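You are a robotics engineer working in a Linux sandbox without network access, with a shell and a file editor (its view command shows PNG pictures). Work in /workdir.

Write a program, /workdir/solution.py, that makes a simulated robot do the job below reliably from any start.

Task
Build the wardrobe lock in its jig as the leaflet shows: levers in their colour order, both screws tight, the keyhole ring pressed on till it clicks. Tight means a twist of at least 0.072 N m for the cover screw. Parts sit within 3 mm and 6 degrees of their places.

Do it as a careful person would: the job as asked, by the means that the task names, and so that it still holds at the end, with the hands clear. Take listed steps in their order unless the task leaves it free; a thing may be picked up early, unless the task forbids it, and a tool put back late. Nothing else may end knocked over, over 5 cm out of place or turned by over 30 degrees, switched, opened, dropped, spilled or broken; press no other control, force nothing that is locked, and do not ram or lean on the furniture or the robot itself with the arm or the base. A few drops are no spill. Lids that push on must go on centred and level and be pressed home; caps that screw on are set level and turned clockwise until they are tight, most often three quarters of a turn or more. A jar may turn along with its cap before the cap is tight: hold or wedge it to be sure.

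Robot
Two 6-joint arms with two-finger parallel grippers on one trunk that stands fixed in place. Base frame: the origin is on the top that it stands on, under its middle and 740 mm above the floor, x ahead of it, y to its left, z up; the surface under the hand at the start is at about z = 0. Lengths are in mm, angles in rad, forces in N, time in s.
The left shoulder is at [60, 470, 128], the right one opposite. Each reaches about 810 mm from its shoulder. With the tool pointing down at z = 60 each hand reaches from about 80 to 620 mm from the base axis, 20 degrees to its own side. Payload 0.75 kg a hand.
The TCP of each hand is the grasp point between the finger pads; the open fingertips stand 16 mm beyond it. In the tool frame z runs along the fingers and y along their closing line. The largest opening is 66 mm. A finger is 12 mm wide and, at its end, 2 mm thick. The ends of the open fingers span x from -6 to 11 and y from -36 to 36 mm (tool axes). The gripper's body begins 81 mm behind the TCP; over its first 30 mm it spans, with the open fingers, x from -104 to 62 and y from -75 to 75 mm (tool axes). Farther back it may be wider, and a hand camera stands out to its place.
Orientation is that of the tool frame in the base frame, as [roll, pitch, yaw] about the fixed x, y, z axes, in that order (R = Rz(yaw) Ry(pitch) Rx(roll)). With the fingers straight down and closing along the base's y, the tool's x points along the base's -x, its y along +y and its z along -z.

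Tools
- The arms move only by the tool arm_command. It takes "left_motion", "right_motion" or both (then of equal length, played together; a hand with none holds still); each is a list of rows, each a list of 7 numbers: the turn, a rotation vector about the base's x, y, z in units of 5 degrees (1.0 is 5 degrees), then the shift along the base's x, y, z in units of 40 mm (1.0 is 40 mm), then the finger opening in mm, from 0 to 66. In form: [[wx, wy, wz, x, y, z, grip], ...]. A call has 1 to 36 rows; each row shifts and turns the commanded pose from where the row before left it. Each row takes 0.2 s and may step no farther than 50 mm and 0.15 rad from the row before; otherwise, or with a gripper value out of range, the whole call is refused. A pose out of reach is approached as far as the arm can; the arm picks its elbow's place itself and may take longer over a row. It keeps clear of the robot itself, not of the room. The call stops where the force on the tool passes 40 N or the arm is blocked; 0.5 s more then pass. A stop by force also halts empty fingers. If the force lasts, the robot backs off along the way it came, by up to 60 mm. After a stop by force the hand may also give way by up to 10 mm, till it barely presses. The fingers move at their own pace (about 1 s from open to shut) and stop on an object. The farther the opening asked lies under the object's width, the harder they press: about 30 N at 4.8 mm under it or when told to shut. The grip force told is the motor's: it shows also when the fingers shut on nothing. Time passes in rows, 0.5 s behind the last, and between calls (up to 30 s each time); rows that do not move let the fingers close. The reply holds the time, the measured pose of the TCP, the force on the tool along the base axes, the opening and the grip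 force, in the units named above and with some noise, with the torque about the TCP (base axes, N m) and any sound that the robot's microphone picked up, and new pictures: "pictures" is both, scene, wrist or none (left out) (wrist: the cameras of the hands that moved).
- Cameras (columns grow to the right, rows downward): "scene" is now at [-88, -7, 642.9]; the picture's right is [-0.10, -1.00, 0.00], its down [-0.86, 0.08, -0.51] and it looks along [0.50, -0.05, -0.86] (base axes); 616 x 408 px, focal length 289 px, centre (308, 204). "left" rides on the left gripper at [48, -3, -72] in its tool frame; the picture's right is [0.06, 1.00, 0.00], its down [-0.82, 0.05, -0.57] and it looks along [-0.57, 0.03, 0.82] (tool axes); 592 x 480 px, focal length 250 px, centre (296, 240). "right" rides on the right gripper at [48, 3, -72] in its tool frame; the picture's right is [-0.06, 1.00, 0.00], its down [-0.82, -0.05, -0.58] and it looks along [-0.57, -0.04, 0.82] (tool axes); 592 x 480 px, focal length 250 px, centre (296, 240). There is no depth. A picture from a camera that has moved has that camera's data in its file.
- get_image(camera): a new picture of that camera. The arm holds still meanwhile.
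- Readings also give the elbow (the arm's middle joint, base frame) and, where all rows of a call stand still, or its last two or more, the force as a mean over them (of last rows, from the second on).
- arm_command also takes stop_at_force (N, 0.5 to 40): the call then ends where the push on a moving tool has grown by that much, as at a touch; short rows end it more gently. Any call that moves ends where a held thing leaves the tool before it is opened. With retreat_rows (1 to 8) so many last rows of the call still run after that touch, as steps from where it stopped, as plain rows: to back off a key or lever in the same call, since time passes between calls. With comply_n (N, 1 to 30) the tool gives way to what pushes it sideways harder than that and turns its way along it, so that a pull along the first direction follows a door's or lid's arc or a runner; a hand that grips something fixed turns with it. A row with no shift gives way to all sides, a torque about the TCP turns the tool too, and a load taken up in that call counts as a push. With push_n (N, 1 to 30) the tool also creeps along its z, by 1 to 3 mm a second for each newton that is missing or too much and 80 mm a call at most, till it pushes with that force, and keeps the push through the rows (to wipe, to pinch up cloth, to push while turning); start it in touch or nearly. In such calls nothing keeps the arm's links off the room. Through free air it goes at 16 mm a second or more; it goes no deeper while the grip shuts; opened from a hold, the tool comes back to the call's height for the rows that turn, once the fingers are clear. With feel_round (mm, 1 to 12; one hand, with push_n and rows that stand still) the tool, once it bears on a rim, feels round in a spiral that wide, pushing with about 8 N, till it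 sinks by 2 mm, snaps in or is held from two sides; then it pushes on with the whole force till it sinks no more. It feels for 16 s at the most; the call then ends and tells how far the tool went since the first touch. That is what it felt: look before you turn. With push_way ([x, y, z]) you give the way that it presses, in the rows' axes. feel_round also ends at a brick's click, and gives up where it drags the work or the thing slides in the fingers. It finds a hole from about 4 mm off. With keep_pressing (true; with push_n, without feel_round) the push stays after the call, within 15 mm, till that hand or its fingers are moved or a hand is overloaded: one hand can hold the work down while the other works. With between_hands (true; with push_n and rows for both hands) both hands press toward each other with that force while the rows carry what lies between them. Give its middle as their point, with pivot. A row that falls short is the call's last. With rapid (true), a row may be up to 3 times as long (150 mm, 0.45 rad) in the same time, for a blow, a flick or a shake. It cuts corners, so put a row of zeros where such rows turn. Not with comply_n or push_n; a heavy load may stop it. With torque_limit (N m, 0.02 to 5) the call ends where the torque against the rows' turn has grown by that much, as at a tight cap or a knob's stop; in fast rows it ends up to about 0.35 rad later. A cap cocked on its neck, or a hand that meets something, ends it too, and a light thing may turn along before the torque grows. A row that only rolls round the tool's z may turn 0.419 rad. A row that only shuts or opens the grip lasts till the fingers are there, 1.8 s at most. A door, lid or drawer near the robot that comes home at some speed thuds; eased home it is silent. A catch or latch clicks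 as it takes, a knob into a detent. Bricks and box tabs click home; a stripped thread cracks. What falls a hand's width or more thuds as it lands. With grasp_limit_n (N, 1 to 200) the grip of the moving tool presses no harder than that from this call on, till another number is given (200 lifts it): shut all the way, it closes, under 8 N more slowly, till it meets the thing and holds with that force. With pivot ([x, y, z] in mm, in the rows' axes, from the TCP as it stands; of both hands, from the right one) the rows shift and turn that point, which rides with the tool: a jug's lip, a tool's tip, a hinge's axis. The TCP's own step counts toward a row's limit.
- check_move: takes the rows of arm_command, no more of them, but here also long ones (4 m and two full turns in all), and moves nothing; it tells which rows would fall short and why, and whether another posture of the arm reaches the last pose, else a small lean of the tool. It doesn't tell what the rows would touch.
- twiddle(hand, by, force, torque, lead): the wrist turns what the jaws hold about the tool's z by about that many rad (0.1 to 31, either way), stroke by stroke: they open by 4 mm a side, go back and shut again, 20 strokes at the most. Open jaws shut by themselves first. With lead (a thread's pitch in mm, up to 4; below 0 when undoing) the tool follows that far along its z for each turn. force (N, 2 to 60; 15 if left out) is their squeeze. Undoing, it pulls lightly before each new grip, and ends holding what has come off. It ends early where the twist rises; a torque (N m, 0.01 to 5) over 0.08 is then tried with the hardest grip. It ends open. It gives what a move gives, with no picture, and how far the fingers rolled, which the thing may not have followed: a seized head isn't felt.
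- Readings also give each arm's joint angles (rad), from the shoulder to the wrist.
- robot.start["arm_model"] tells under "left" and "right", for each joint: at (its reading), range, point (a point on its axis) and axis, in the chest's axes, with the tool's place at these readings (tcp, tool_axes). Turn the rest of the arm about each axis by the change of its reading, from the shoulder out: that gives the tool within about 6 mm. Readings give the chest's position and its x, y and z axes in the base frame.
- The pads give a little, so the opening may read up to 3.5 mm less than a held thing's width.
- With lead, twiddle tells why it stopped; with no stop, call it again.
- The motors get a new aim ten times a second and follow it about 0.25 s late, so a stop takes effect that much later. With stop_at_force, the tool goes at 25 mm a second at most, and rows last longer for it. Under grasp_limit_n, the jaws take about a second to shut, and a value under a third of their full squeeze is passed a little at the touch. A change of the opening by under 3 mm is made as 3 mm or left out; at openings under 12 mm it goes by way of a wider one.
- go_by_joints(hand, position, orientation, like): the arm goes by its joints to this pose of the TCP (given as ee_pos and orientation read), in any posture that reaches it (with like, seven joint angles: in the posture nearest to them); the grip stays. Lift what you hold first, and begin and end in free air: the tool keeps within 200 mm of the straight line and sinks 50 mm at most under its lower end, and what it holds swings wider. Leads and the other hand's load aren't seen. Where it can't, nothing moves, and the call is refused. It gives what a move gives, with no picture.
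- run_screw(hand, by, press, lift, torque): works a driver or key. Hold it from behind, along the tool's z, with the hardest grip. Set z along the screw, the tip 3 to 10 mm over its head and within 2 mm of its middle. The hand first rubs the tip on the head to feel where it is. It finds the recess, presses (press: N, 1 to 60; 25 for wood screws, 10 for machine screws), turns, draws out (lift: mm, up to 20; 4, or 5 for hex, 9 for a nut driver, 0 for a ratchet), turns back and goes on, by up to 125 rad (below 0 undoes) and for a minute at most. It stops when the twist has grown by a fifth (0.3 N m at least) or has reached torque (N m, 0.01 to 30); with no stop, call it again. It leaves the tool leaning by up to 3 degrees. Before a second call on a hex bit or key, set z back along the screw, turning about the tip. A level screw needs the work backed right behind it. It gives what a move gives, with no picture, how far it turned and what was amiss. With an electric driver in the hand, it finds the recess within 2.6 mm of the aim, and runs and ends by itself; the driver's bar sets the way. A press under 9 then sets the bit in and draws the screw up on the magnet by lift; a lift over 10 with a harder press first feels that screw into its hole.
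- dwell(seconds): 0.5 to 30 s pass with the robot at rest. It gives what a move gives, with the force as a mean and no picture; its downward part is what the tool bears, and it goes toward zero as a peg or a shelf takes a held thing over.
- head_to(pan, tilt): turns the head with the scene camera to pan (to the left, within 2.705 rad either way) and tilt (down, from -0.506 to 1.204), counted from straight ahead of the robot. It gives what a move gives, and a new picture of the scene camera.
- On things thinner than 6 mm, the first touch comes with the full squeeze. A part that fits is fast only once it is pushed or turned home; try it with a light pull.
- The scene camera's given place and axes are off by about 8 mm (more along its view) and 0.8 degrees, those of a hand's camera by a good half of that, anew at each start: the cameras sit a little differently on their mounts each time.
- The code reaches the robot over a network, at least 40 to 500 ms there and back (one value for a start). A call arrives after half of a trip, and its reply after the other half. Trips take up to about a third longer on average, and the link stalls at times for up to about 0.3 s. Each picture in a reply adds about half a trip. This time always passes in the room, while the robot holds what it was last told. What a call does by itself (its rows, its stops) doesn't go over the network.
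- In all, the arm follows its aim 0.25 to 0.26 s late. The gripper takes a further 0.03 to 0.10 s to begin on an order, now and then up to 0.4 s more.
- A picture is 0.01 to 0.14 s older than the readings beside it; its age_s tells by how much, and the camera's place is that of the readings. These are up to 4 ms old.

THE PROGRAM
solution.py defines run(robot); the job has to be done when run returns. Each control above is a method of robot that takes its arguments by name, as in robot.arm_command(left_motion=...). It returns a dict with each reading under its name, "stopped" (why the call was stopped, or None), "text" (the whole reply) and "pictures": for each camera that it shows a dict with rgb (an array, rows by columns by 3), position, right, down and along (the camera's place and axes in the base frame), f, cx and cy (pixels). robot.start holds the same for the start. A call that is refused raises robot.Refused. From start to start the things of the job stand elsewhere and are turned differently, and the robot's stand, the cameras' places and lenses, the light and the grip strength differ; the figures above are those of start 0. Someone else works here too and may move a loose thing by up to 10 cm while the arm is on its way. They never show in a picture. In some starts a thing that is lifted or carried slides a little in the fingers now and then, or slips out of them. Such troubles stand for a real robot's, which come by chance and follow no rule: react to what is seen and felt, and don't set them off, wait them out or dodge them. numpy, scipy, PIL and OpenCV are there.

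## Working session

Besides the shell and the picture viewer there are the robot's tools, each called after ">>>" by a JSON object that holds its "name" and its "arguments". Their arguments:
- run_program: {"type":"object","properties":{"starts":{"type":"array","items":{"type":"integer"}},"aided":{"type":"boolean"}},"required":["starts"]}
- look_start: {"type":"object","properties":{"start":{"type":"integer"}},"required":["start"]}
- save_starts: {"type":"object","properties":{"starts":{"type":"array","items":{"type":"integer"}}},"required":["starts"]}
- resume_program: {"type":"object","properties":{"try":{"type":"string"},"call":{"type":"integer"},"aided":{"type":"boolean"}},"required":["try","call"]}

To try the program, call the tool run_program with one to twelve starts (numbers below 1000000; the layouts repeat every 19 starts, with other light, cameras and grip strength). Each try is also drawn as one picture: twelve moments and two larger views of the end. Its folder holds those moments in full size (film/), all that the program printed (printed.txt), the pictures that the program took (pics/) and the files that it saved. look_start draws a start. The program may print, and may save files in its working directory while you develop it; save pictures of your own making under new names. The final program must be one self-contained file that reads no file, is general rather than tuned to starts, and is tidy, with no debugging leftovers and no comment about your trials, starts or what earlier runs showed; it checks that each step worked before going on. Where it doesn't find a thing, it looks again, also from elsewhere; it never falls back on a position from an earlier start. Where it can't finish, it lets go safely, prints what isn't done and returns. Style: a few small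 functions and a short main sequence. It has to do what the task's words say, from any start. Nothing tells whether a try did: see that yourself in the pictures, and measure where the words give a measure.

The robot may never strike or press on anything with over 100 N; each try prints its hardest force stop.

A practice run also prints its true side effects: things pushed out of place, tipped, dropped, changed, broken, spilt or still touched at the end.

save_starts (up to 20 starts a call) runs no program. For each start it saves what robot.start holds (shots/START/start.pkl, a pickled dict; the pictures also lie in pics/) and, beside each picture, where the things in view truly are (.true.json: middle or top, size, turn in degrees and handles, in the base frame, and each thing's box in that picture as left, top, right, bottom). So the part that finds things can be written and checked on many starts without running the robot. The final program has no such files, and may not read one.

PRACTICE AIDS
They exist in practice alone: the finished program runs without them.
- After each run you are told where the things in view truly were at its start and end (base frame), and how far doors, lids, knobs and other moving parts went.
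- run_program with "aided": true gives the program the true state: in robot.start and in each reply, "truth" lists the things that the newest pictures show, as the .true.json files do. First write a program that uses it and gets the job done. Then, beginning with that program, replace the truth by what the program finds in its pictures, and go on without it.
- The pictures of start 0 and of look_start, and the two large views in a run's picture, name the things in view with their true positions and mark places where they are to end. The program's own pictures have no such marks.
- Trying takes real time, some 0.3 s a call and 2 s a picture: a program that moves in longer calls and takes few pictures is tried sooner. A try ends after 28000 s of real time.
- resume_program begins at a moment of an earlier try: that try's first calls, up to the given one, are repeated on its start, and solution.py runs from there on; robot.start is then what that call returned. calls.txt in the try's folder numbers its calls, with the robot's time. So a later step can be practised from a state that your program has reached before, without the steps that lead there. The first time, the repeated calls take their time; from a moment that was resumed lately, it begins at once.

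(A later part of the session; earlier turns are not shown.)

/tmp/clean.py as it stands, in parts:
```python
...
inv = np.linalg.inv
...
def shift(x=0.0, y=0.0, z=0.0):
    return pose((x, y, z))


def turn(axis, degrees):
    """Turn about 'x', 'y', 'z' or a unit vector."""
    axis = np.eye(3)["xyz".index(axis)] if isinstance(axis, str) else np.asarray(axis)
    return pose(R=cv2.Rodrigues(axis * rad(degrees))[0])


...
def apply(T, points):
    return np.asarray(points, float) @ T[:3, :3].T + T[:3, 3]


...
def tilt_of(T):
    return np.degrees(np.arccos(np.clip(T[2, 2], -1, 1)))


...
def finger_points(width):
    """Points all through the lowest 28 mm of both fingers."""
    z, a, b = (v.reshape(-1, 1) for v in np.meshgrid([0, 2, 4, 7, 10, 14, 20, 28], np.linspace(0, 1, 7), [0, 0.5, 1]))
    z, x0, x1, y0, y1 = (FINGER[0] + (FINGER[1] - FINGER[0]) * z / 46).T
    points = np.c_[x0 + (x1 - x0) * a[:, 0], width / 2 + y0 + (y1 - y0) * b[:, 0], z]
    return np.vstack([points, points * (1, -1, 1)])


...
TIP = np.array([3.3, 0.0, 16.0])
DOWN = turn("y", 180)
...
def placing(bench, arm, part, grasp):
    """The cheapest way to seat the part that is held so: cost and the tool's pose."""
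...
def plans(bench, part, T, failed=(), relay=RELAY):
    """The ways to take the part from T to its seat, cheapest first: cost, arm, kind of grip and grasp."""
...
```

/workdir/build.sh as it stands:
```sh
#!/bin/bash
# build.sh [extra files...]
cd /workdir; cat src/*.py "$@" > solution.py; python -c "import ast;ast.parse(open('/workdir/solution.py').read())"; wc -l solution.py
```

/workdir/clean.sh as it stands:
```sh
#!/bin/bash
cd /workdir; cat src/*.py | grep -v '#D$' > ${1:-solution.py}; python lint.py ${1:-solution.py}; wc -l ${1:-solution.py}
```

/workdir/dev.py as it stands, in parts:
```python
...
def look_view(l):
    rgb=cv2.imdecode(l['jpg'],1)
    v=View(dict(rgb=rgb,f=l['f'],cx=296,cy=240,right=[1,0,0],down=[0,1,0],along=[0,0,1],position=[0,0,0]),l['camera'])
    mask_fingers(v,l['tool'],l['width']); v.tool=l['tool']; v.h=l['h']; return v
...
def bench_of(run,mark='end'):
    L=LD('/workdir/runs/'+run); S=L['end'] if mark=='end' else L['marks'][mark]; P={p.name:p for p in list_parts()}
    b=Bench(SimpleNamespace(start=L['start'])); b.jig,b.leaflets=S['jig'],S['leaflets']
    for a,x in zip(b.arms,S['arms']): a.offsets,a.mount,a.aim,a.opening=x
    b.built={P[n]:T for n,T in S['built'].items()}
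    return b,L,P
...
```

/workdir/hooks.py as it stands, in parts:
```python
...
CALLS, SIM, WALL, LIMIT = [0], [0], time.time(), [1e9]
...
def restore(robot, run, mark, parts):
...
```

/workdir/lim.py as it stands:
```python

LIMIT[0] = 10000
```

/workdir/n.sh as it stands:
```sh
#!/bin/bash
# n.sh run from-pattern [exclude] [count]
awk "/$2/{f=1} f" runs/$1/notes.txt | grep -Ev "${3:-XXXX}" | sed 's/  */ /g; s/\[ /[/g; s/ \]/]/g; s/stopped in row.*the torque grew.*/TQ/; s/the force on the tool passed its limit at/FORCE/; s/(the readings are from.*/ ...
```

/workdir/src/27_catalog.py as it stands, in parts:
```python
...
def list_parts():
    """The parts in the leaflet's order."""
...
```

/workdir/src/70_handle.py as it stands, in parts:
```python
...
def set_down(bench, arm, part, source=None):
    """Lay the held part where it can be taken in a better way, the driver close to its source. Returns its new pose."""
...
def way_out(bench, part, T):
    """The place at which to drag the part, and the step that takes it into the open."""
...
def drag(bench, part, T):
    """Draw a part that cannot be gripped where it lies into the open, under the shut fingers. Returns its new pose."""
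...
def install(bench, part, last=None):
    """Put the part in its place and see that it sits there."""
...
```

```bash
cd /workdir && cat > exp.py <<'EOF'

LIMIT[0] = 600
def _run(robot):
    parts = list_parts(); P = {p.name: p for p in parts}
    bench = restore(robot, '076_start55', 'red lever', parts)
    install(bench, P['white lever'], bench.jig @ P['white lever'].seat)
    for part in parts[6:10]:
        install(bench, part)
EOF
./build.sh hooks.py exp.py
```

```text
2258 solution.py
```

>>> {"name": "resume_program", "arguments": {"try": "076_start55", "call": 345, "aided": true}}

```text
start 55: the program ran to its end; ended at 1024 s after 112 calls; force stops 0; side effects: none; picture: runs/077_start55/film.png
truly, at the start (base frame, mm): lock case middle [152.0, -184.0, 21.0], turned -35.0 degrees; lock bolt middle [313.0, -339.0, 31.0], turned -90.0 degrees; key barrel middle [367.0, -115.0, 23.0], turned 102.0 degrees; red lock lever middle [351.0, 158.0, 23.0], turned -90.0 degrees; white lock lever middle [232.0, 58.0, 23.0], turned -90.0 degrees; blue lock lever middle [290.0, 158.0, 23.0], turned -90.0 degrees; purple lock lever middle [334.0, 74.0, 18.0], turned -96.0 degrees; green lock lever middle [230.0, 158.0, 23.0], turned -90.0 degrees; black lock lever middle [276.0, 71.0, 18.0], turned -92.0 degrees; lock cover middle [380.0, -341.0, 23.0], turned -91.0 degrees; cover screw middle [444.0, -29.0, 4.0], turned -3.0 degrees; keyhole ring middle [54.0, -306.0, 4.0], turned 72.0 degrees; lock leaflet middle [573.0, -136.0, 133.0], turned -89.0 degrees; cross screwdriver middle [284.0, -487.0, 15.0], turned 32.0 degrees; new spring middle [243.0, 410.0, 20.0], turned -90.0 degrees
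truly, at the end (base frame, mm): lock case middle [253.0, -130.0, 27.0], turned -89.0 degrees; lock bolt middle [263.0, -116.0, 24.0], turned -90.0 degrees; key barrel middle [237.0, -130.0, 29.0], turned 71.0 degrees; blue lock lever middle [260.0, -138.0, 24.0], turned -89.0 degrees; purple lock lever middle [334.0, 74.0, 18.0], turned -96.0 degrees; green lock lever middle [230.0, 158.0, 23.0], turned -90.0 degrees; black lock lever middle [276.0, 71.0, 18.0], turned -92.0 degrees; lock cover middle [380.0, -341.0, 23.0], turned -91.0 degrees; cover screw middle [444.0, -29.0, 4.0], turned -3.0 degrees; keyhole ring middle [54.0, -306.0, 4.0], turned 72.0 degrees; cross screwdriver middle [284.0, -487.0, 15.0], turned 32.0 degrees; lock leaflet middle [573.0, -136.0, 133.0], turned -89.0 degrees; new spring middle [243.0, 410.0, 20.0], turned -90.0 degrees
~~~~~~~~~~~~~~~~~~~^^^^^^^^^^^^^^^^^^^^^^^^^^^^^^^^^^^^^^^^^^^^^^^^^^^^^^^^^^^^^^
  File "solution.py", line 2209, in call
    r = getattr(s._r, name)(**k); CALLS[0] += 1; s.note(r); assert time.time() - WALL < LIMIT[0], 'dev time limit'; SIM[0] = r.get('time_s', SIM[0])
                                                                   ^^^^^^^^^^^^^^^^^^^^^^^^^^^^^
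AssertionError: dev time limit

cpu 22 looks 33 calls 112
```

```bash
cd /workdir; ./n.sh 077_start55 "." "settle| hover " 130 | cut -c1-150
```

```text
4/11 refit white lever 0.56 tilt 0.65 [-1.4 -17.5 -5.3] [([262, -122, 22], -90, 0)]
4/11 inspect white lever False 0.00 tilt 0.00 [-24.6 -1.3 1.6] 
7/12 again 9 15254
7/12 change 0.84 [262. -108. 18.1]
7/12 inspect white lever True 0.72 tilt 2.91 [-2.5 -1.4 0.1] [([262, -122, 22], -90, 0)]
8/12 plan right 15.20 8.00 [0.6 -2.7 -1.8] 19
17/13 down [19.1 4.1 3. 2.5 2. 1.8]
19/13 grip 2.20 17.80 [0.7 1.2 -2.1]
22/14 held 0.59 210 [0.3 -0.1 -0.3 0. 0.3 -0.1] [([261, -138, 56], -89, 1)]
22/14 miss [-1.3 0.8 33.7]
26/15 held 0.60 210 [0. -0. 0.1 0.2 0. 0.3] [([262, -139, 52], -89, 1)]
26/15 miss [0.1 -0.4 30.2]
31/15 down [18.6 8.8 6.9 3.9 1.2 -0.2]
31/15 lower 11.54 -0.24 [0.5]
36/16 seated 0.76 off 0.70 askew 1.93 False [([263, -138, 22], -90, 0)]
36/16 ==== done white lever wall 501 cpu 12 sim 862
41/18 inspect blue lever False 0.76 tilt 1.42 [-2.6 -0.9 1.4] 
42/18 plan right 5.05 24.00 [-6.2 0. -1.5] 19
51/19 down [17.1 7.3 5. 1.6 0.]
53/19 grip 0.35 17.60 [-1.1 0.6 -0.8]
56/20 held 0.64 214 [4.7 0.1 1. 0.1 -1. -0.2] [([261, -132, 66], -89, 1)]
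56/20 miss [2.2 6.6 42.]
59/21 held 0.70 213 [-0. 0. 0.3 0.2 -0.4 -0.5] [([259, -139, 52], -90, 1)]
59/21 miss [-1.2 -0.1 28.1]
61/22 held 0.70 214 [0. -0. 0.1 0.1 -0.2 0.2] [([260, -139, 51], -90, 2)]
61/22 miss [0.3 0.1 26.6]
65/22 down [15.1 7. 4.4 3.2 0.5]
65/22 lower 11.53 0.48 [0.6]
70/23 seated 0.62 off 0.23 askew 1.61 False [([260, -138, 24], -89, 0)]
70/23 ==== done blue lever wall 554 cpu 17 sim 932
74/25 inspect purple lever False 0.75 tilt 24.74 [-2. -1. 0.2] 
75/25 plan right 6.58 -0.00 [-5. 0. -1.8] 19
83/26 down [17.7 4.7 4.7 4.7 4.7]
83/26 blocked [-1.1 -1. -4.7]
88/28 refit purple lever 0.73 tilt 25.28 [-2. -1.1 0.9] [([334, 74, 18], -96, 24)]
89/28 plan right 7.60 -0.00 [-5. 0. -1.8] 19
97/29 down [17.3 3.5 3.5 3.4 3.4]
99/29 grip 4.31 11.00 [0.5 0. -4.8]
105/31 refit purple lever 0.72 tilt 22.90 [-1.8 -1.2 0.7] [([334, 74, 18], -96, 24)]
106/31 plan left 8.45 -24.00 [-3.8 0. -1.5] 19
```

```bash
cd /workdir && cat > t.py <<'EOF'
from dev import *
b,L,P=bench_of('076_start47'); print([p.name for p in b.built])
S=L['marks']['second screw']; b.views=[look_view(L['looks'][i]) for i in S['views']]
part=P['first screw']; t=time.time()
b.go=lambda *a:True
for a in b.arms: a.send=lambda *a,**k:True; a.lower=lambda *a,**k:0; a.settle=lambda *a,**k:True
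for p in [(220,-79,26),(400,0,14),(250,-30,49)]:
    T=shift(*p)@turn('x',178)
    w=plans(b,part,T)
    print([(round(float(c),1),arm.hand[0],k.width,round(float(tilt_of(T@g@DOWN))),apply(T@g,TIP).round().tolist()) for c,arm,k,g in w[:3]])
    arm=w[0][1]; arm.held=inv(w[0][3]); print(placing(b,arm,w[0][2],w[0][3])[0])
    pl=set_down(b,arm,part); print(pl[:3,3],tilt_of(pl),tilt_of(pl@inv(arm.held)@DOWN),apply(pl@inv(arm.held),finger_points(3))[:,2].min(),time.time()-t); arm.held=None
part=P['white lever']; b.built={P[n]:P[n].seat for n in ['case', 'bolt', 'key barrel', 'guide sleeve', 'red lever']}
T=b.jig@shift(-15.3)@part.seat
print(way_out(b,part,T),drag(b,part,T)[:3,3],time.time()-t)
EOF
python t.py
```

```text
['case', 'bolt', 'key barrel', 'guide sleeve', 'red lever', 'white lever', 'blue lever', 'purple lever', 'green lever', 'black lever', 'cover', 'second screw']
[(8.7, 'r', 3, 48, [222.0, -79.0, 22.0]), (8.7, 'r', 3, 48, [222.0, -79.0, 22.0]), (9.8, 'r', 3, 42, [222.0, -79.0, 22.0])]
infTraceback (most recent call last):
    m, n = a.shape[-2:]
    ^^^^
ValueError: not enough values to unpack (expected 2, got 0)

During handling of the above exception, another exception occurred:

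Traceback (most recent call last):
  File "/workdir/t.py", line 12, in <module>
    pl=set_down(b,arm,part); print(pl[:3,3],tilt_of(pl),tilt_of(pl@inv(arm.held)@DOWN),apply(pl@inv(arm.held),finger_points(3))[:,2].min(),time.time()-t); arm.held=None
                                                                   ~~~^^^^^^^^^^
numpy.linalg.LinAlgError: 0-dimensional array given. Array must be at least two-dimensional
```

```bash
cd /workdir && sed -i 's/pl@inv(arm.held)/pl@w[0][3]/g' t.py && python t.py
```

```text
['case', 'bolt', 'key barrel', 'guide sleeve', 'red lever', 'white lever', 'blue lever', 'purple lever', 'green lever', 'black lever', 'cover', 'second screw']
[(8.7, 'r', 3, 48, [222.0, -79.0, 22.0]), (8.7, 'r', 3, 48, [222.0, -79.0, 22.0]), (9.8, 'r', 3, 42, [222.0, -79.0, 22.0])]
inf
[ 65.53 114.47   6.7 ] 102.0 30.315468399209735 1.3149579094871253 3.493986129760742
[(13.8, 'r', 3, 40, [400.0, 2.0, 10.0]), (13.9, 'r', 3, 40, [400.0, 1.0, 10.0]), (13.9, 'r', 3, 34, [400.0, 1.0, 9.0])]
inf
[ 65.53 114.47   6.71] 102.0 35.99999999999997 1.292408180572325 5.17254114151001
[(8.3, 'r', 3, 47, [248.0, -29.0, 45.0]), (8.3, 'r', 3, 48, [248.0, -30.0, 45.0]), (8.3, 'l', 3, 49, [248.0, -31.0, 45.0])]
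inf
[ 65.53 114.47   6.64] 102.0 29.999999999999964 1.5024495594824323 7.136644124984741
(array([267.42, -41.44,  21.51]), array([-5.  , -0.02, -0.  ])) [262.43 -46.45  20.28] 7.182124137878418
```

```bash
cd /workdir && ./clean.sh /tmp/clean.py; ./build.sh hooks.py lim.py
```

```text
2144 /tmp/clean.py
2252 solution.py
```

>>> {"name": "run_program", "arguments": {"starts": [43,45,49,54,56,59,63,67,70,71], "aided": true}}

```text
start 43: the program ran to its end; ended at 1915 s after 892 calls; force stops 0; side effects: none; picture: runs/078_start43/film.png
truly, at the start (base frame, mm): lock case middle [167.0, -17.0, 21.0], turned 75.0 degrees; lock bolt middle [313.0, -239.0, 31.0], turned -90.0 degrees; guide sleeve middle [454.0, 249.0, 9.0], turned -162.0 degrees; key barrel middle [416.0, 149.0, 14.0], turned 177.0 degrees; red lock lever middle [350.0, 252.0, 23.0], turned -98.0 degrees; white lock lever middle [234.0, 171.0, 23.0], turned -93.0 degrees; blue lock lever middle [293.0, 265.0, 23.0], turned -92.0 degrees; purple lock lever middle [353.0, 164.0, 23.0], turned -94.0 degrees; green lock lever middle [230.0, 258.0, 23.0], turned -90.0 degrees; black lock lever middle [291.0, 158.0, 23.0], turned -90.0 degrees; lock cover middle [388.0, -240.0, 23.0], turned -90.0 degrees; keyhole ring middle [79.0, -230.0, 4.0], turned -109.0 degrees; cross screwdriver middle [226.0, -372.0, 15.0], turned 6.0 degrees; new spring middle [243.0, 510.0, 20.0], turned -90.0 degrees; lock leaflet middle [556.0, -23.0, 133.0], turned -85.0 degrees
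truly, at the end (base frame, mm): lock case middle [253.0, -30.0, 27.0], turned -90.0 degrees; lock bolt middle [263.0, -20.0, 24.0], turned -91.0 degrees; key barrel middle [237.0, -29.0, 29.0], turned 9.0 degrees; lock cover middle [253.0, -29.0, 34.0], turned -91.0 degrees; cover screw middle [235.0, 12.0, 32.0], turned 121.0 degrees; keyhole ring middle [237.0, -29.0, 39.0], turned -129.0 degrees; new spring middle [243.0, 510.0, 20.0], turned -90.0 degrees; cross screwdriver middle [251.0, -362.0, 15.0], turned -3.0 degrees; bridge plate middle [283.0, 690.0, 92.0], turned -90.0 degrees; latch tongue middle [293.0, 690.0, 87.0], turned -90.0 degrees; handle leaflet middle [582.0, 690.0, 133.0], turned -90.0 degrees; lock leaflet middle [556.0, -23.0, 133.0], turned -85.0 degrees
Done: the lock is built, both screws are tight and the keyhole ring has clicked.
cpu 132 looks 162 calls 892

start 45: the program did not end by itself; ended at 403 s after 163 calls; force stops 0; side effects: none; picture: runs/078_start45/film.png
truly, at the start (base frame, mm): lock case middle [156.0, -214.0, 22.0], turned -3.0 degrees; lock bolt middle [313.0, -239.0, 31.0], turned -90.0 degrees; key barrel middle [165.0, 74.0, 14.0], turned -16.0 degrees; red lock lever middle [354.0, 255.0, 23.0], turned -85.0 degrees; white lock lever middle [231.0, 178.0, 23.0], turned -84.0 degrees; blue lock lever middle [296.0, 244.0, 23.0], turned -89.0 degrees; purple lock lever middle [352.0, 158.0, 23.0], turned -90.0 degrees; green lock lever middle [235.0, 265.0, 23.0], turned -94.0 degrees; black lock lever middle [291.0, 158.0, 23.0], turned -90.0 degrees; lock cover middle [391.0, -237.0, 23.0], turned -87.0 degrees; keyhole ring middle [444.0, -69.0, 4.0], turned 67.0 degrees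; lock leaflet middle [582.0, -30.0, 133.0], turned -90.0 degrees; cross screwdriver middle [352.0, -401.0, 15.0], turned 30.0 degrees; new spring middle [243.0, 510.0, 20.0], turned -90.0 degrees
truly, at the end (base frame, mm): lock case middle [252.0, -29.0, 27.0], turned -90.0 degrees; lock bolt middle [262.0, -19.0, 24.0], turned -90.0 degrees; key barrel middle [236.0, -29.0, 29.0], turned 45.0 degrees; red lock lever middle [354.0, 255.0, 23.0], turned -85.0 degrees; white lock lever middle [231.0, 178.0, 23.0], turned -84.0 degrees; blue lock lever middle [296.0, 244.0, 23.0], turned -89.0 degrees; purple lock lever middle [352.0, 158.0, 23.0], turned -90.0 degrees; green lock lever middle [235.0, 265.0, 23.0], turned -94.0 degrees; black lock lever middle [291.0, 158.0, 23.0], turned -90.0 degrees; lock cover middle [391.0, -237.0, 23.0], turned -87.0 degrees; cover screw middle [182.0, 112.0, 4.0], turned 167.0 degrees; keyhole ring middle [444.0, -69.0, 4.0], turned 67.0 degrees; cross screwdriver middle [352.0, -401.0, 15.0], turned 30.0 degrees; lock leaflet middle [582.0, -30.0, 133.0], turned -90.0 degrees

start 49: the program ran to its end; ended at 2114 s after 897 calls; force stops 0; side effects: none; picture: runs/078_start49/film.png
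truly, at the start (base frame, mm): lock case middle [268.0, -181.0, 27.0], turned -146.0 degrees; lock bolt middle [363.0, -189.0, 31.0], turned -90.0 degrees; guide sleeve middle [488.0, 88.0, 9.0], turned -96.0 degrees; key barrel middle [203.0, 160.0, 14.0], turned 97.0 degrees; red lock lever middle [406.0, 311.0, 23.0], turned -92.0 degrees; white lock lever middle [282.0, 208.0, 23.0], turned -90.0 degrees; blue lock lever middle [347.0, 309.0, 23.0], turned -84.0 degrees; purple lock lever middle [401.0, 203.0, 23.0], turned -91.0 degrees; green lock lever middle [280.0, 308.0, 23.0], turned -90.0 degrees; black lock lever middle [341.0, 208.0, 23.0], turned -90.0 degrees; lock cover middle [429.0, -193.0, 23.0], turned -91.0 degrees; cover screw middle [492.0, 256.0, 4.0], turned -82.0 degrees; cover screw middle [440.0, -294.0, 4.0], turned 4.0 degrees; keyhole ring middle [508.0, -236.0, 4.0], turned -108.0 degrees; lock leaflet middle [629.0, 31.0, 133.0], turned -90.0 degrees; cross screwdriver middle [251.0, -364.0, 15.0], turned 7.0 degrees
truly, at the end (base frame, mm): lock case middle [303.0, 20.0, 27.0], turned -90.0 degrees; lock bolt middle [313.0, 32.0, 24.0], turned -90.0 degrees; key barrel middle [287.0, 20.0, 29.0], turned 172.0 degrees; lock cover middle [303.0, 20.0, 34.0], turned -90.0 degrees; cover screw middle [286.0, -21.0, 32.0], turned -159.0 degrees; cover screw middle [285.0, 61.0, 32.0], turned -159.0 degrees; keyhole ring middle [287.0, 20.0, 39.0], turned 52.0 degrees; cross screwdriver middle [248.0, -365.0, 15.0], turned 2.0 degrees; new spring middle [293.0, 560.0, 20.0], turned -90.0 degrees; bridge plate middle [333.0, 740.0, 92.0], turned -90.0 degrees; handle leaflet middle [631.0, 740.0, 133.0], turned -90.0 degrees
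Done: the lock is built, both screws are tight and the keyhole ring has clicked.
cpu 147 looks 162 calls 897

start 54: the program ran to its end; ended at 2607 s after 1110 calls; force stops 0; side effects: none; picture: runs/078_start54/film.png
truly, at the start (base frame, mm): lock case middle [202.0, -107.0, 21.0], turned -138.0 degrees; lock bolt middle [363.0, -289.0, 31.0], turned -90.0 degrees; guide sleeve middle [468.0, 70.0, 9.0], turned 67.0 degrees; key barrel middle [219.0, -189.0, 14.0], turned 119.0 degrees; red lock lever middle [401.0, 208.0, 23.0], turned -90.0 degrees; white lock lever middle [282.0, 108.0, 23.0], turned -90.0 degrees; blue lock lever middle [351.0, 208.0, 23.0], turned -85.0 degrees; purple lock lever middle [402.0, 108.0, 23.0], turned -90.0 degrees; green lock lever middle [280.0, 208.0, 23.0], turned -90.0 degrees; black lock lever middle [344.0, 112.0, 23.0], turned -91.0 degrees; lock cover middle [431.0, -295.0, 23.0], turned -92.0 degrees; cover screw middle [485.0, 20.0, 4.0], turned 151.0 degrees; keyhole ring middle [388.0, -43.0, 4.0], turned -32.0 degrees; lock leaflet middle [626.0, -51.0, 133.0], turned -90.0 degrees; cross screwdriver middle [337.0, -426.0, 15.0], turned -6.0 degrees; new spring middle [293.0, 460.0, 20.0], turned -90.0 degrees
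truly, at the end (base frame, mm): lock case middle [303.0, -80.0, 27.0], turned -90.0 degrees; lock bolt middle [313.0, -70.0, 24.0], turned -90.0 degrees; key barrel middle [287.0, -80.0, 29.0], turned 102.0 degrees; lock cover middle [303.0, -80.0, 34.0], turned -90.0 degrees; cover screw middle [285.0, -39.0, 32.0], turned 98.0 degrees; keyhole ring middle [287.0, -80.0, 39.0], turned 41.0 degrees; cross screwdriver middle [333.0, -423.0, 15.0], turned -7.0 degrees; new spring middle [293.0, 460.0, 20.0], turned -90.0 degrees; bridge plate middle [333.0, 640.0, 92.0], turned -90.0 degrees; latch tongue middle [343.0, 640.0, 87.0], turned -90.0 degrees; handle leaflet middle [632.0, 640.0, 133.0], turned -90.0 degrees
Done: the lock is built, both screws are tight and the keyhole ring has clicked.
cpu 159 looks 196 calls 1110

start 56: the program did not end by itself; ended at 888 s after 403 calls; force stops 0; side effects: none; picture: runs/078_start56/film.png
truly, at the start (base frame, mm): lock case middle [164.0, -149.0, 22.0], turned -109.0 degrees; lock bolt middle [313.0, -189.0, 31.0], turned -90.0 degrees; guide sleeve middle [254.0, 139.0, 9.0], turned -161.0 degrees; key barrel middle [140.0, 49.0, 14.0], turned 104.0 degrees; red lock lever middle [354.0, 314.0, 23.0], turned -86.0 degrees; white lock lever middle [234.0, 220.0, 23.0], turned -92.0 degrees; blue lock lever middle [290.0, 308.0, 23.0], turned -90.0 degrees; purple lock lever middle [352.0, 208.0, 23.0], turned -90.0 degrees; green lock lever middle [230.0, 308.0, 23.0], turned -90.0 degrees; black lock lever middle [292.0, 204.0, 23.0], turned -86.0 degrees; lock cover middle [396.0, -187.0, 23.0], turned -93.0 degrees; cover screw middle [336.0, 53.0, 4.0], turned -155.0 degrees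; keyhole ring middle [75.0, 188.0, 4.0], turned 0.0 degrees; lock leaflet middle [547.0, -15.0, 133.0], turned -91.0 degrees; cross screwdriver middle [254.0, -358.0, 15.0], turned 23.0 degrees; new spring middle [243.0, 560.0, 20.0], turned -90.0 degrees
truly, at the end (base frame, mm): lock case middle [253.0, 20.0, 27.0], turned -90.0 degrees; lock bolt middle [264.0, 32.0, 24.0], turned -90.0 degrees; guide sleeve middle [247.0, 50.0, 24.0], turned -112.0 degrees; key barrel middle [237.0, 20.0, 29.0], turned 59.0 degrees; red lock lever middle [261.0, 11.0, 19.0], turned -90.0 degrees; white lock lever middle [262.0, 11.0, 22.0], turned -88.0 degrees; blue lock lever middle [259.0, 11.0, 24.0], turned -89.0 degrees; purple lock lever middle [261.0, 11.0, 26.0], turned -88.0 degrees; green lock lever middle [259.0, 11.0, 29.0], turned -88.0 degrees; black lock lever middle [292.0, 204.0, 23.0], turned -86.0 degrees; lock cover middle [396.0, -187.0, 23.0], turned -93.0 degrees; cover screw middle [336.0, 53.0, 4.0], turned -155.0 degrees; keyhole ring middle [75.0, 188.0, 4.0], turned 0.0 degrees; new spring middle [243.0, 560.0, 20.0], turned -90.0 degrees; lock leaflet middle [547.0, -15.0, 133.0], turned -91.0 degrees; bridge plate middle [283.0, 740.0, 92.0], turned -90.0 degrees

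start 59: the program ran to its end; ended at 2121 s after 958 calls; force stops 0; side effects: none; picture: runs/078_start59/film.png
truly, at the start (base frame, mm): lock case middle [377.0, -123.0, 24.0], turned -18.0 degrees; lock bolt middle [313.0, -289.0, 31.0], turned -90.0 degrees; guide sleeve middle [332.0, -30.0, 9.0], turned -103.0 degrees; key barrel middle [455.0, -251.0, 14.0], turned 97.0 degrees; red lock lever middle [351.0, 208.0, 23.0], turned -90.0 degrees; white lock lever middle [236.0, 107.0, 23.0], turned -89.0 degrees; blue lock lever middle [293.0, 205.0, 23.0], turned -98.0 degrees; purple lock lever middle [350.0, 111.0, 23.0], turned -86.0 degrees; green lock lever middle [242.0, 214.0, 21.0], turned -90.0 degrees; black lock lever middle [297.0, 124.0, 23.0], turned -92.0 degrees; lock cover middle [388.0, -290.0, 23.0], turned -90.0 degrees; cover screw middle [440.0, -299.0, 4.0], turned 118.0 degrees; cover screw middle [316.0, 4.0, 4.0], turned 28.0 degrees; keyhole ring middle [422.0, 192.0, 4.0], turned 14.0 degrees; lock leaflet middle [584.0, -68.0, 133.0], turned -90.0 degrees; cross screwdriver middle [322.0, -453.0, 15.0], turned 20.0 degrees
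truly, at the end (base frame, mm): lock case middle [253.0, -80.0, 27.0], turned -91.0 degrees; lock bolt middle [264.0, -70.0, 24.0], turned -91.0 degrees; key barrel middle [236.0, -79.0, 29.0], turned -24.0 degrees; lock cover middle [253.0, -79.0, 34.0], turned -91.0 degrees; cover screw middle [236.0, -38.0, 32.0], turned 73.0 degrees; cover screw middle [235.0, -120.0, 32.0], turned 80.0 degrees; keyhole ring middle [237.0, -79.0, 39.0], turned -8.0 degrees; cross screwdriver middle [319.0, -450.0, 15.0], turned 19.0 degrees; new spring middle [243.0, 460.0, 20.0], turned -90.0 degrees; latch tongue middle [293.0, 640.0, 87.0], turned -90.0 degrees; bridge plate middle [283.0, 640.0, 92.0], turned -90.0 degrees; handle leaflet middle [581.0, 640.0, 133.0], turned -90.0 degrees; lock leaflet middle [584.0, -68.0, 133.0], turned -90.0 degrees
Done: the lock is built, both screws are tight and the keyhole ring has clicked.
cpu 145 looks 165 calls 958

start 63: the program ran to its end; ended at 1843 s after 834 calls; force stops 0; side effects: none; picture: runs/078_start63/film.png
truly, at the start (base frame, mm): lock case middle [151.0, -151.0, 21.0], turned -10.0 degrees; lock bolt middle [254.0, -242.0, 21.0], turned -99.0 degrees; guide sleeve middle [459.0, -218.0, 9.0], turned 37.0 degrees; key barrel middle [424.0, -36.0, 14.0], turned 48.0 degrees; red lock lever middle [352.0, 242.0, 23.0], turned -95.0 degrees; white lock lever middle [232.0, 158.0, 23.0], turned -90.0 degrees; blue lock lever middle [297.0, 260.0, 23.0], turned -92.0 degrees; purple lock lever middle [351.0, 161.0, 23.0], turned -85.0 degrees; green lock lever middle [230.0, 258.0, 23.0], turned -90.0 degrees; black lock lever middle [293.0, 158.0, 23.0], turned -98.0 degrees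; lock cover middle [380.0, -239.0, 23.0], turned -88.0 degrees; cover screw middle [442.0, -184.0, 4.0], turned -173.0 degrees; keyhole ring middle [332.0, 28.0, 4.0], turned 105.0 degrees; cross screwdriver middle [233.0, -387.0, 15.0], turned -8.0 degrees; lock leaflet middle [582.0, -30.0, 133.0], turned -90.0 degrees; new spring middle [243.0, 510.0, 20.0], turned -90.0 degrees
truly, at the end (base frame, mm): lock case middle [253.0, -30.0, 27.0], turned -90.0 degrees; lock bolt middle [263.0, -18.0, 24.0], turned -90.0 degrees; key barrel middle [237.0, -29.0, 29.0], turned -39.0 degrees; lock cover middle [253.0, -29.0, 34.0], turned -90.0 degrees; cover screw middle [235.0, -70.0, 32.0], turned 107.0 degrees; cover screw middle [235.0, 11.0, 32.0], turned 99.0 degrees; keyhole ring middle [236.0, -29.0, 39.0], turned 174.0 degrees; cross screwdriver middle [253.0, -361.0, 15.0], turned -10.0 degrees; new spring middle [243.0, 510.0, 20.0], turned -90.0 degrees; bridge plate middle [283.0, 690.0, 92.0], turned -90.0 degrees; handle leaflet middle [582.0, 690.0, 133.0], turned -90.0 degrees
Done: the lock is built, both screws are tight and the keyhole ring has clicked.
cpu 143 looks 155 calls 834

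start 67: the program ran to its end; ended at 1959 s after 916 calls; force stops 0; side effects: none; picture: runs/078_start67/film.png
truly, at the start (base frame, mm): lock case middle [198.0, 108.0, 15.0], turned 48.0 degrees; lock bolt middle [363.0, -189.0, 31.0], turned -90.0 degrees; key barrel middle [478.0, 18.0, 14.0], turned 48.0 degrees; red lock lever middle [404.0, 315.0, 23.0], turned -96.0 degrees; white lock lever middle [282.0, 208.0, 23.0], turned -90.0 degrees; blue lock lever middle [350.0, 311.0, 23.0], turned -90.0 degrees; purple lock lever middle [402.0, 208.0, 23.0], turned -90.0 degrees; green lock lever middle [280.0, 298.0, 23.0], turned -91.0 degrees; black lock lever middle [342.0, 217.0, 23.0], turned -88.0 degrees; lock cover middle [438.0, -190.0, 23.0], turned -90.0 degrees; cover screw middle [368.0, 106.0, 4.0], turned -79.0 degrees; keyhole ring middle [178.0, 7.0, 4.0], turned -106.0 degrees; new spring middle [293.0, 560.0, 20.0], turned -90.0 degrees; lock leaflet middle [632.0, 20.0, 133.0], turned -90.0 degrees; bridge plate middle [333.0, 740.0, 92.0], turned -90.0 degrees; latch tongue middle [343.0, 740.0, 87.0], turned -90.0 degrees
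truly, at the end (base frame, mm): lock case middle [303.0, 20.0, 27.0], turned -90.0 degrees; lock bolt middle [313.0, 31.0, 24.0], turned -90.0 degrees; key barrel middle [287.0, 19.0, 29.0], turned 62.0 degrees; lock cover middle [303.0, 19.0, 34.0], turned -90.0 degrees; cover screw middle [285.0, 61.0, 32.0], turned -137.0 degrees; cover screw middle [285.0, -21.0, 32.0], turned 142.0 degrees; keyhole ring middle [287.0, 19.0, 39.0], turned -92.0 degrees; cross screwdriver middle [464.0, -327.0, 15.0], turned -7.0 degrees; new spring middle [293.0, 560.0, 20.0], turned -90.0 degrees; handle leaflet middle [632.0, 740.0, 133.0], turned -90.0 degrees
Done: the lock is built, both screws are tight and the keyhole ring has clicked.
cpu 163 looks 184 calls 916

start 70: the program ran to its end; ended at 3050 s after 1205 calls; force stops 0; side effects: none; picture: runs/078_start70/film.png
truly, at the start (base frame, mm): lock case middle [163.0, -192.0, 27.0], turned -123.0 degrees; lock bolt middle [263.0, -189.0, 31.0], turned -90.0 degrees; key barrel middle [10.0, 212.0, 14.0], turned -55.0 degrees; red lock lever middle [302.0, 295.0, 23.0], turned -95.0 degrees; white lock lever middle [181.0, 208.0, 23.0], turned -86.0 degrees; blue lock lever middle [244.0, 311.0, 23.0], turned -98.0 degrees; purple lock lever middle [302.0, 208.0, 23.0], turned -90.0 degrees; green lock lever middle [180.0, 308.0, 23.0], turned -90.0 degrees; black lock lever middle [241.0, 208.0, 23.0], turned -90.0 degrees; lock cover middle [342.0, -187.0, 23.0], turned -87.0 degrees; cover screw middle [267.0, 72.0, 4.0], turned 6.0 degrees; keyhole ring middle [286.0, 38.0, 4.0], turned 91.0 degrees; lock leaflet middle [522.0, -37.0, 133.0], turned -93.0 degrees; new spring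 middle [193.0, 560.0, 20.0], turned -90.0 degrees; cross screwdriver middle [177.0, -329.0, 15.0], turned -14.0 degrees; bridge plate middle [233.0, 740.0, 92.0], turned -90.0 degrees
truly, at the end (base frame, mm): lock case middle [204.0, 20.0, 27.0], turned -90.0 degrees; lock bolt middle [214.0, 29.0, 24.0], turned -90.0 degrees; key barrel middle [187.0, 20.0, 29.0], turned 63.0 degrees; lock cover middle [203.0, 20.0, 34.0], turned -90.0 degrees; cover screw middle [185.0, 61.0, 32.0], turned 133.0 degrees; cover screw middle [186.0, -21.0, 32.0], turned -4.0 degrees; keyhole ring middle [187.0, 20.0, 39.0], turned 174.0 degrees; new spring middle [193.0, 560.0, 20.0], turned -90.0 degrees; cross screwdriver middle [174.0, -328.0, 15.0], turned -18.0 degrees; handle leaflet middle [532.0, 740.0, 133.0], turned -90.0 degrees; bridge plate middle [233.0, 740.0, 92.0], turned -90.0 degrees; lock leaflet middle [522.0, -37.0, 133.0], turned -93.0 degrees
Done: the lock is built, both screws are tight and the keyhole ring has clicked.
cpu 173 looks 198 calls 1205

start 71: the program ran to its end; ended at 2577 s after 1118 calls; force stops 9, the hardest at 69 N; side effects: none; picture: runs/078_start71/film.png
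truly, at the start (base frame, mm): lock case middle [173.0, -138.0, 27.0], turned 109.0 degrees; lock bolt middle [263.0, -189.0, 31.0], turned -90.0 degrees; guide sleeve middle [396.0, 240.0, 9.0], turned 67.0 degrees; key barrel middle [295.0, 142.0, 14.0], turned -6.0 degrees; red lock lever middle [301.0, 308.0, 23.0], turned -90.0 degrees; white lock lever middle [182.0, 208.0, 23.0], turned -90.0 degrees; blue lock lever middle [238.0, 302.0, 23.0], turned -91.0 degrees; purple lock lever middle [302.0, 226.0, 23.0], turned -94.0 degrees; green lock lever middle [182.0, 314.0, 23.0], turned -95.0 degrees; black lock lever middle [241.0, 208.0, 23.0], turned -90.0 degrees; lock cover middle [329.0, -195.0, 23.0], turned -95.0 degrees; cover screw middle [263.0, -32.0, 4.0], turned 69.0 degrees; keyhole ring middle [78.0, -15.0, 4.0], turned 39.0 degrees; lock leaflet middle [530.0, -16.0, 133.0], turned -88.0 degrees; new spring middle [193.0, 560.0, 20.0], turned -90.0 degrees; cross screwdriver middle [157.0, -326.0, 15.0], turned -9.0 degrees
truly, at the end (base frame, mm): lock case middle [-19.0, 139.0, 15.0], turned -166.0 degrees; lock bolt middle [-6.0, 132.0, 12.0], turned -166.0 degrees; guide sleeve middle [10.0, 153.0, 12.0], turned -173.0 degrees; key barrel middle [-23.0, 155.0, 17.0], turned -21.0 degrees; red lock lever middle [-24.0, 125.0, 7.0], turned -165.0 degrees; white lock lever middle [-25.0, 128.0, 10.0], turned -163.0 degrees; blue lock lever middle [-40.0, 60.0, 1.0], turned -173.0 degrees; purple lock lever middle [302.0, 226.0, 23.0], turned -94.0 degrees; green lock lever middle [182.0, 314.0, 23.0], turned -95.0 degrees; black lock lever middle [241.0, 208.0, 23.0], turned -90.0 degrees; lock cover middle [329.0, -195.0, 23.0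], turned -95.0 degrees; cover screw middle [114.0, 127.0, 4.0], turned -109.0 degrees; cover screw middle [263.0, -32.0, 4.0], turned 27.0 degrees; keyhole ring middle [78.0, -15.0, 4.0], turned 39.0 degrees; new spring middle [193.0, 560.0, 20.0], turned -90.0 degrees; handle leaflet middle [532.0, 740.0, 133.0], turned -90.0 degrees
Not done: the blue lever was not found. Parts that are not in the lock: blue lever, purple lever, green lever, black lever, cover, first screw, second screw, keyhole ring.
cpu 437 looks 247 calls 1118
```

```bash
cd /workdir; for s in 45 56; do echo == $s; ls -la --time-style=full-iso runs/078_start$s | head -12; cat runs/078_start$s/printed.txt | tail -5; tail -4 runs/078_start$s/calls.txt; ls -la --time-style=full-iso runs/078_start$s/pics | tail -3; done; for s in 43 49 54 59 63 67 70 71; do echo $s $(grep '==== done' runs/078_start$s/notes.txt | tail -1); done; free -m; nproc; cat /sys/fs/cgroup/memory.max /sys/fs/cgroup/memory.events /sys/fs/cgroup/memory.peak 2>/dev/null; dmesg 2>/dev/null | tail -5; df -h /workdir /tmp
```

```text
== 45
total 1580
drwxr-xr-x   4 agent agent    4096 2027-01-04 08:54:51.566617150 +0000 .
drwxr-xr-x 183 agent agent    4096 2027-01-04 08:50:24.014604359 +0000 ..
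-rw-r--r--   1 agent agent    3684 1970-01-01 00:00:00.000000000 +0000 calls.txt
drwxr-xr-x   2 agent agent    4096 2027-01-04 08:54:51.502617147 +0000 film
-rw-r--r--   1 agent agent 1479465 1970-01-01 00:00:00.000000000 +0000 film.png
drwxr-xr-x   2 agent agent    4096 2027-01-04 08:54:44.268944710 +0000 pics
-rw-r--r--   1 agent agent       0 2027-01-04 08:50:16.446510304 +0000 printed.txt
-rw-r--r--   1 agent agent  114080 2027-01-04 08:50:16.150492633 +0000 solution.py
160 396.6 s arm_command
161 398.3 s arm_command
162 403.0 s arm_command
163 403.1 s get_image
-rw-r--r-- 1 agent agent 384248 1970-01-01 00:00:00.000000000 +0000 181_left.png
-rw-r--r-- 1 agent agent    193 1970-01-01 00:00:00.000000000 +0000 195_left.json
-rw-r--r-- 1 agent agent 401305 1970-01-01 00:00:00.000000000 +0000 195_left.png
== 56
total 1548
drwxr-xr-x   4 agent agent    4096 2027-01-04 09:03:30.286641948 +0000 .
drwxr-xr-x 183 agent agent    4096 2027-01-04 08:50:24.014604359 +0000 ..
-rw-r--r--   1 agent agent    9349 1970-01-01 00:00:00.000000000 +0000 calls.txt
drwxr-xr-x   2 agent agent    4096 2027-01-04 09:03:30.142641941 +0000 film
-rw-r--r--   1 agent agent 1430817 1970-01-01 00:00:00.000000000 +0000 film.png
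drwxr-xr-x   2 agent agent   12288 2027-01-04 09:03:16.634610833 +0000 pics
-rw-r--r--   1 agent agent       0 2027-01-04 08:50:08.675248964 +0000 printed.txt
-rw-r--r--   1 agent agent  114080 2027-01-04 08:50:08.351697002 +0000 solution.py
400 879.8 s arm_command
401 881.5 s arm_command
402 887.4 s arm_command
403 887.6 s get_image
-rw-r--r-- 1 agent agent 311520 1970-01-01 00:00:00.000000000 +0000 441_right.png
-rw-r--r-- 1 agent agent    195 1970-01-01 00:00:00.000000000 +0000 452_right.json
-rw-r--r-- 1 agent agent 360491 1970-01-01 00:00:00.000000000 +0000 452_right.png
43 891/161 ==== done keyhole ring secured wall 3121 cpu 133 sim 1911
49 896/161 ==== done keyhole ring secured wall 3530 cpu 148 sim 2109
54 1109/195 ==== done keyhole ring secured wall 4190 cpu 159 sim 2603
59 957/164 ==== done keyhole ring secured wall 3444 cpu 146 sim 2117
63 833/154 ==== done keyhole ring secured wall 2955 cpu 143 sim 1839
67 915/183 ==== done keyhole ring secured wall 3186 cpu 164 sim 1955
70 1204/197 ==== done keyhole ring secured wall 5156 cpu 173 sim 3044
71 448/97 ==== done white lever wall 720 cpu 91 sim 1033
               total        used        free      shared  buff/cache   available
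Mem:            3984         362        3441          13         415        3622
Swap:              0           0           0
2
Filesystem      Size  Used Avail Use% Mounted on
/dev/vda        252G  8.3G   73G  11% /
/dev/vda        252G  8.3G   73G  11% /
```

```bash
cd /workdir && ./n.sh 078_start71 "done white lever" "settle" 120 | cut -c1-160
```

```text
448/97 ==== done white lever wall 720 cpu 91 sim 1033
452/99 inspect blue lever False 0.77 tilt 0.60 [4.1 -1.2 0.2] 
453/99 plan left 12.51 -0.00 [-49. 2.7 -1.8] 19
455/100 hover 0.79 214 [0.4 0. 0.4]
458/100 down [18.5 4.5 4.6]
458/100 blocked [-0.1 2. -4.6]
463/102 refit blue lever 0.81 tilt 0.77 [3.6 -1.4 0.3] [([270, 316, 13], -66, 0)]
464/102 plan left 14.28 16.00 [-49.8 2.7 -1.7] 19
466/103 hover 0.80 216 [-0.1 0.1 -0.3]
469/103 down [18.4 5.6 5.5]
469/103 blocked [1.1 1. -5.4]
474/105 refit blue lever 0.76 tilt 0.88 [3.8 -1.4 0.4] [([270, 316, 13], -66, 0)]
475/105 plan left 14.43 -0.00 [-49. 2.7 -1.8] 19
478/106 hover 0.74 234 [-0.3 -0.1 -0.5]
481/106 down [18.2 5.2 5.1]
481/106 blocked [0.8 -1.6 -5.1]
491/106 down [22.9 12.3 9.3 7.4 4.9 3.2 3.2 3.1]
492/106 !! arm_command stopped in row 4 (left hand): the force on the tool changed by as much as was asked; the commanded pose now lies on the row's line, as fa
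492/106 dragged [-0. -45. 0.] [-0.6 -0.5 0.1]
497/108 refit blue lever 0.0 tilt 1.65 [-1. -41.8 -0.2] [([271, 315, 13], -68, 0)]
497/108 inspect blue lever False 0.80 tilt 0.36 [3.4 -1.3 0.1] 
498/108 plan left 15.38 -0.00 [-49. 2.7 -1.8] 19
500/109 hover 0.79 213 [0.8 0.3 0.3]
502/109 down [18.6 4.3]
502/109 blocked [0.1 0.7 -4.3]
507/111 refit blue lever 0.80 tilt 1.32 [3.9 -1.7 -0.2] [([271, 315, 13], -67, 0)]
508/111 plan left 15.66 -8.00 [-49.4 0. -1.8] 19
511/112 hover 0.71 234 [-0.1 0.4 0.5]
513/112 !! arm_command stopped in row 5 (left hand): FORCE 47 N 
513/112 blocked [-1.7 -0.4 -7.4]
518/114 refit blue lever 0.82 tilt 0.67 [4. -1.4 0.8] [([271, 315, 13], -67, 0)]
519/114 plan left 14.58 24.00 [-50.2 0. -1.5] 19
521/115 hover 0.76 228 [0.2 0.4 0.]
525/115 down [18.5 3.8 3.8 3.7]
527/115 grip 3.77 20.60 [0.8 2. -3.8]
528/115 relay 6.02 [-48.9 149.1 -2.4] 0.00
529/115 !! arm_command stopped in row 5 (left hand): the held thing left the tool; the commanded pose is now the measured one []
536/117 refit blue lever 0.0 tilt 1.03 [-27.3 -84. 65.6] [([272, 342, 13], -62, 180)]
536/117 inspect blue lever False 0.00 tilt 0.00 [-40.7 -62.7 13.4] 
539/118 again 21 16577
539/118 change 0.77 [266. 352. 6.1]
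543/120 inspect blue lever True 0.81 tilt 178.35 [4.1 -2.2 1.8] [([272, 342, 13], -62, 180)]
544/120 plan left 17.26 -168.00 [-49.6 0. 4.1] 19
546/121 hover 0.77 127 [0.1 0.3 0.2]
549/121 down [17.9 2.1 0.6]
551/121 grip 0.86 20.60 [1.3 1.2 -0.6]
552/121 relay 32.10 [-49.1 148.9 2.4] 180.00
557/121 down [23.4 4.1 3.1 3.1 3.]
566/123 refit blue lever 0.81 tilt 174.06 [1.2 2.9 3.2] [([-36, 128, 1], 133, 180)]
567/123 plan left 21.39 138.00 [-7. 0. 3.4] 19
569/124 hover 0.69 103 [0.1 -0.1 0.1]
574/124 down [18. 4.4 4.4 4.4]
576/124 grip 5.09 10.60 [-4.2 -1.8 -2.9]
583/126 refit blue lever 0.85 tilt 179.44 [1.6 2.4 2.7] [([-39, 125, 1], 139, 180)]
584/126 plan left 21.48 -150.00 [-6.5 0. 3.8] 19
586/127 hover 0.83 153 [0. -0.1 0.7]
592/127 down [18.7 2.2 2.1 2.1 2.]
594/127 grip 2.16 10.80 [2.4 -0.4 -1.1]
602/129 refit blue lever 0.46 tilt 178.76 [-2. 6.4 2.8] [([-29, 114, 1], 137, 180)]
602/129 inspect blue lever False 0.61 tilt 0.82 [6.4 8.5 0.3] 
603/129 plan left 3.64 -0.00 [-5. 0. -1.8] 19
605/130 hover 0.56 234 [-0. -0. 0.5]
609/130 down [18. 2.5 2.4 2.4]
611/130 grip 2.51 18.60 [0.1 -0.7 -2.5]
615/131 held 0.45 208 [-0. -0.2 0. 0.1 0. 0.5] [([217, 11, 54], -93, 179)]
615/131 miss [-1. -0.4 29.7]
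617/132 held 0.47 208 [-0. 0. 0. 0.1 0.3 0.3] [([217, 11, 51], -93, 179)]
617/132 miss [-0.4 -0.1 26.8]
626/132 down [21.5 12.9 10.8 7.7 5.6 3.7 2.6 1.6 1.1 -0.5]
626/132 lower 5.27 -0.54 [1.3]
631/133 seated 0.54 off 1.81 askew 1.88 False [([217, 11, 32], -89, 166)]
633/134 seated 0.38 off 2.06 askew 2.56 False [([217, 11, 32], -89, 166)]
638/136 refit blue lever 0.48 tilt 10.89 [-8.1 -0.8 -0.6] [([217, 11, 32], -89, 166)]
638/136 inspect blue lever False 0.06 tilt 2.40 [28.2 -22.1 -30.5] 
642/137 again 97 11114
642/137 change 0.74 [216. 26. 18.1]
642/137 inspect blue lever True 0.70 tilt 164.39 [-1.1 -1.1 1.9] [([217, 11, 32], -89, 166)]
643/137 plan left 9.25 132.00 [-46.8 -0. 3.2] 19
645/138 hover 0.68 77 [-0.2 0. 0.4]
648/138 down [18.6 1.7 -0.5]
650/138 grip -1.04 20.60 [0.6 -1.5 0.6]
651/138 relay 24.78 [-14.9 119.9 8.2] 80.00
653/138 !! arm_command stopped in row 5 (left hand): the held thing left the tool; the commanded pose is now the measured one []
661/140 refit blue lever 0.03 tilt 79.93 [16.6 0.1 21.7] [([-28, 114, 18], -179, 161)]
661/140 inspect blue lever False 0.55 tilt 19.59 [1.4 8.8 -0.9] 
664/141 again 19 22023
664/141 change 0.76 [-12. 118. 6.1]
664/141 inspect blue lever True 0.68 tilt 169.26 [1.4 2.6 1.9] [([-28, 114, 18], -179, 161)]
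665/141 plan left 9.92 132.00 [-46.8 -0. 3.2] 19
668/142 hover 0.56 82 [-3.1 -0.1 -0.2]
675/142 down [17.5 3.3 2.8 2.2 1.8 1.2 0.7]
677/142 grip 1.20 24.60 [-2.6 5.1 2.3]
684/144 refit blue lever 0.66 tilt 168.43 [1.2 3.2 3.3] [([-29, 112, 20], 178, 164)]
685/144 plan left 10.50 132.00 [-7.2 0. 3.2] 19
687/145 hover 0.61 94 [-3.7 0.6 -0.3]
692/145 down [18.5 3.5 3.5 3. 2.8]
694/145 grip 3.46 11.40 [-3.4 -2.9 -0.4]
702/147 refit blue lever 0.72 tilt 163.35 [0.9 2.2 1.9] [([-29, 112, 20], 179, 164)]
703/147 plan left 11.15 132.00 [-46.8 -0. 3.2] 19
705/148 hover 0.80 77 [-1.2 -0.3 0.6]
709/148 down [18.5 2. 0.5]
711/148 grip 0.55 20.60 [-0.9 -0.3 -0.1]
712/148 relay 24.79 [-14.9 119.9 8.2] 80.00
714/148 !! arm_command stopped in row 4 (left hand): the held thing left the tool; the commanded pose is now the measured one []
722/150 refit blue lever 0.0 tilt 79.53 [16.3 37.5 85.3] [([-34, 78, 1], -173, 180)]
722/150 inspect blue lever False 0.58 tilt 1.08 [-0.3 10.4 1.1] 
723/150 plan right 7.83 16.00 [-5.8 0. -1.7] 19
725/150 !! arm_command None ["right hand out of reach, : row 34 (row 34: the arm would meet the robot's body; short by 18.0 mm and 0.035 rad)"]
726/150 !! arm_command None ["right hand out of reach, : row 2 (row 2: the arm would meet the robot's body; short by 10.0 mm and 0.0 rad)"]
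727/151 hover 0.97 7 [-0.3 -0.8 -0.]
728/151 !! arm_command None ["right hand out of reach, : row 1 (row 1: the arm would meet the robot's body; short by 25.0 mm and 0.035 rad)"]
728/151 blocked [110.3 56.4 -101.]
730/151 !! arm_command None ["right hand out of reach, : row 2 (row 2: the arm would meet the robot's body; short by 14.0 mm and 0.017 rad)"]
731/151 !! arm_command None ["right hand out of reach, : row 1 (row 1: the arm would meet the robot's body; short by 26.0 mm and 0.017 rad)"]
732/151 !! arm_command None ["right hand out of reach, : row 1 (row 1: the arm would meet the robot's body; short by 34.0 mm and 0.105 rad)"]
733/152 again 17 189619
733/152 change 0.79 [-16. 84. 6.1]
733/152 inspect blue lever True 0.88 tilt 176.05 [2.2 0.7 7.1] [([-34, 78, 1], -173, 180)]
734/152 plan left 13.07 144.00 [-0.8 0. 3.6] 19
735/152 !! arm_command None ["right hand out of reach, : row 1 (row 1: the arm would meet the robot's body; short by 26.0 mm and 0.017 rad)"]
```

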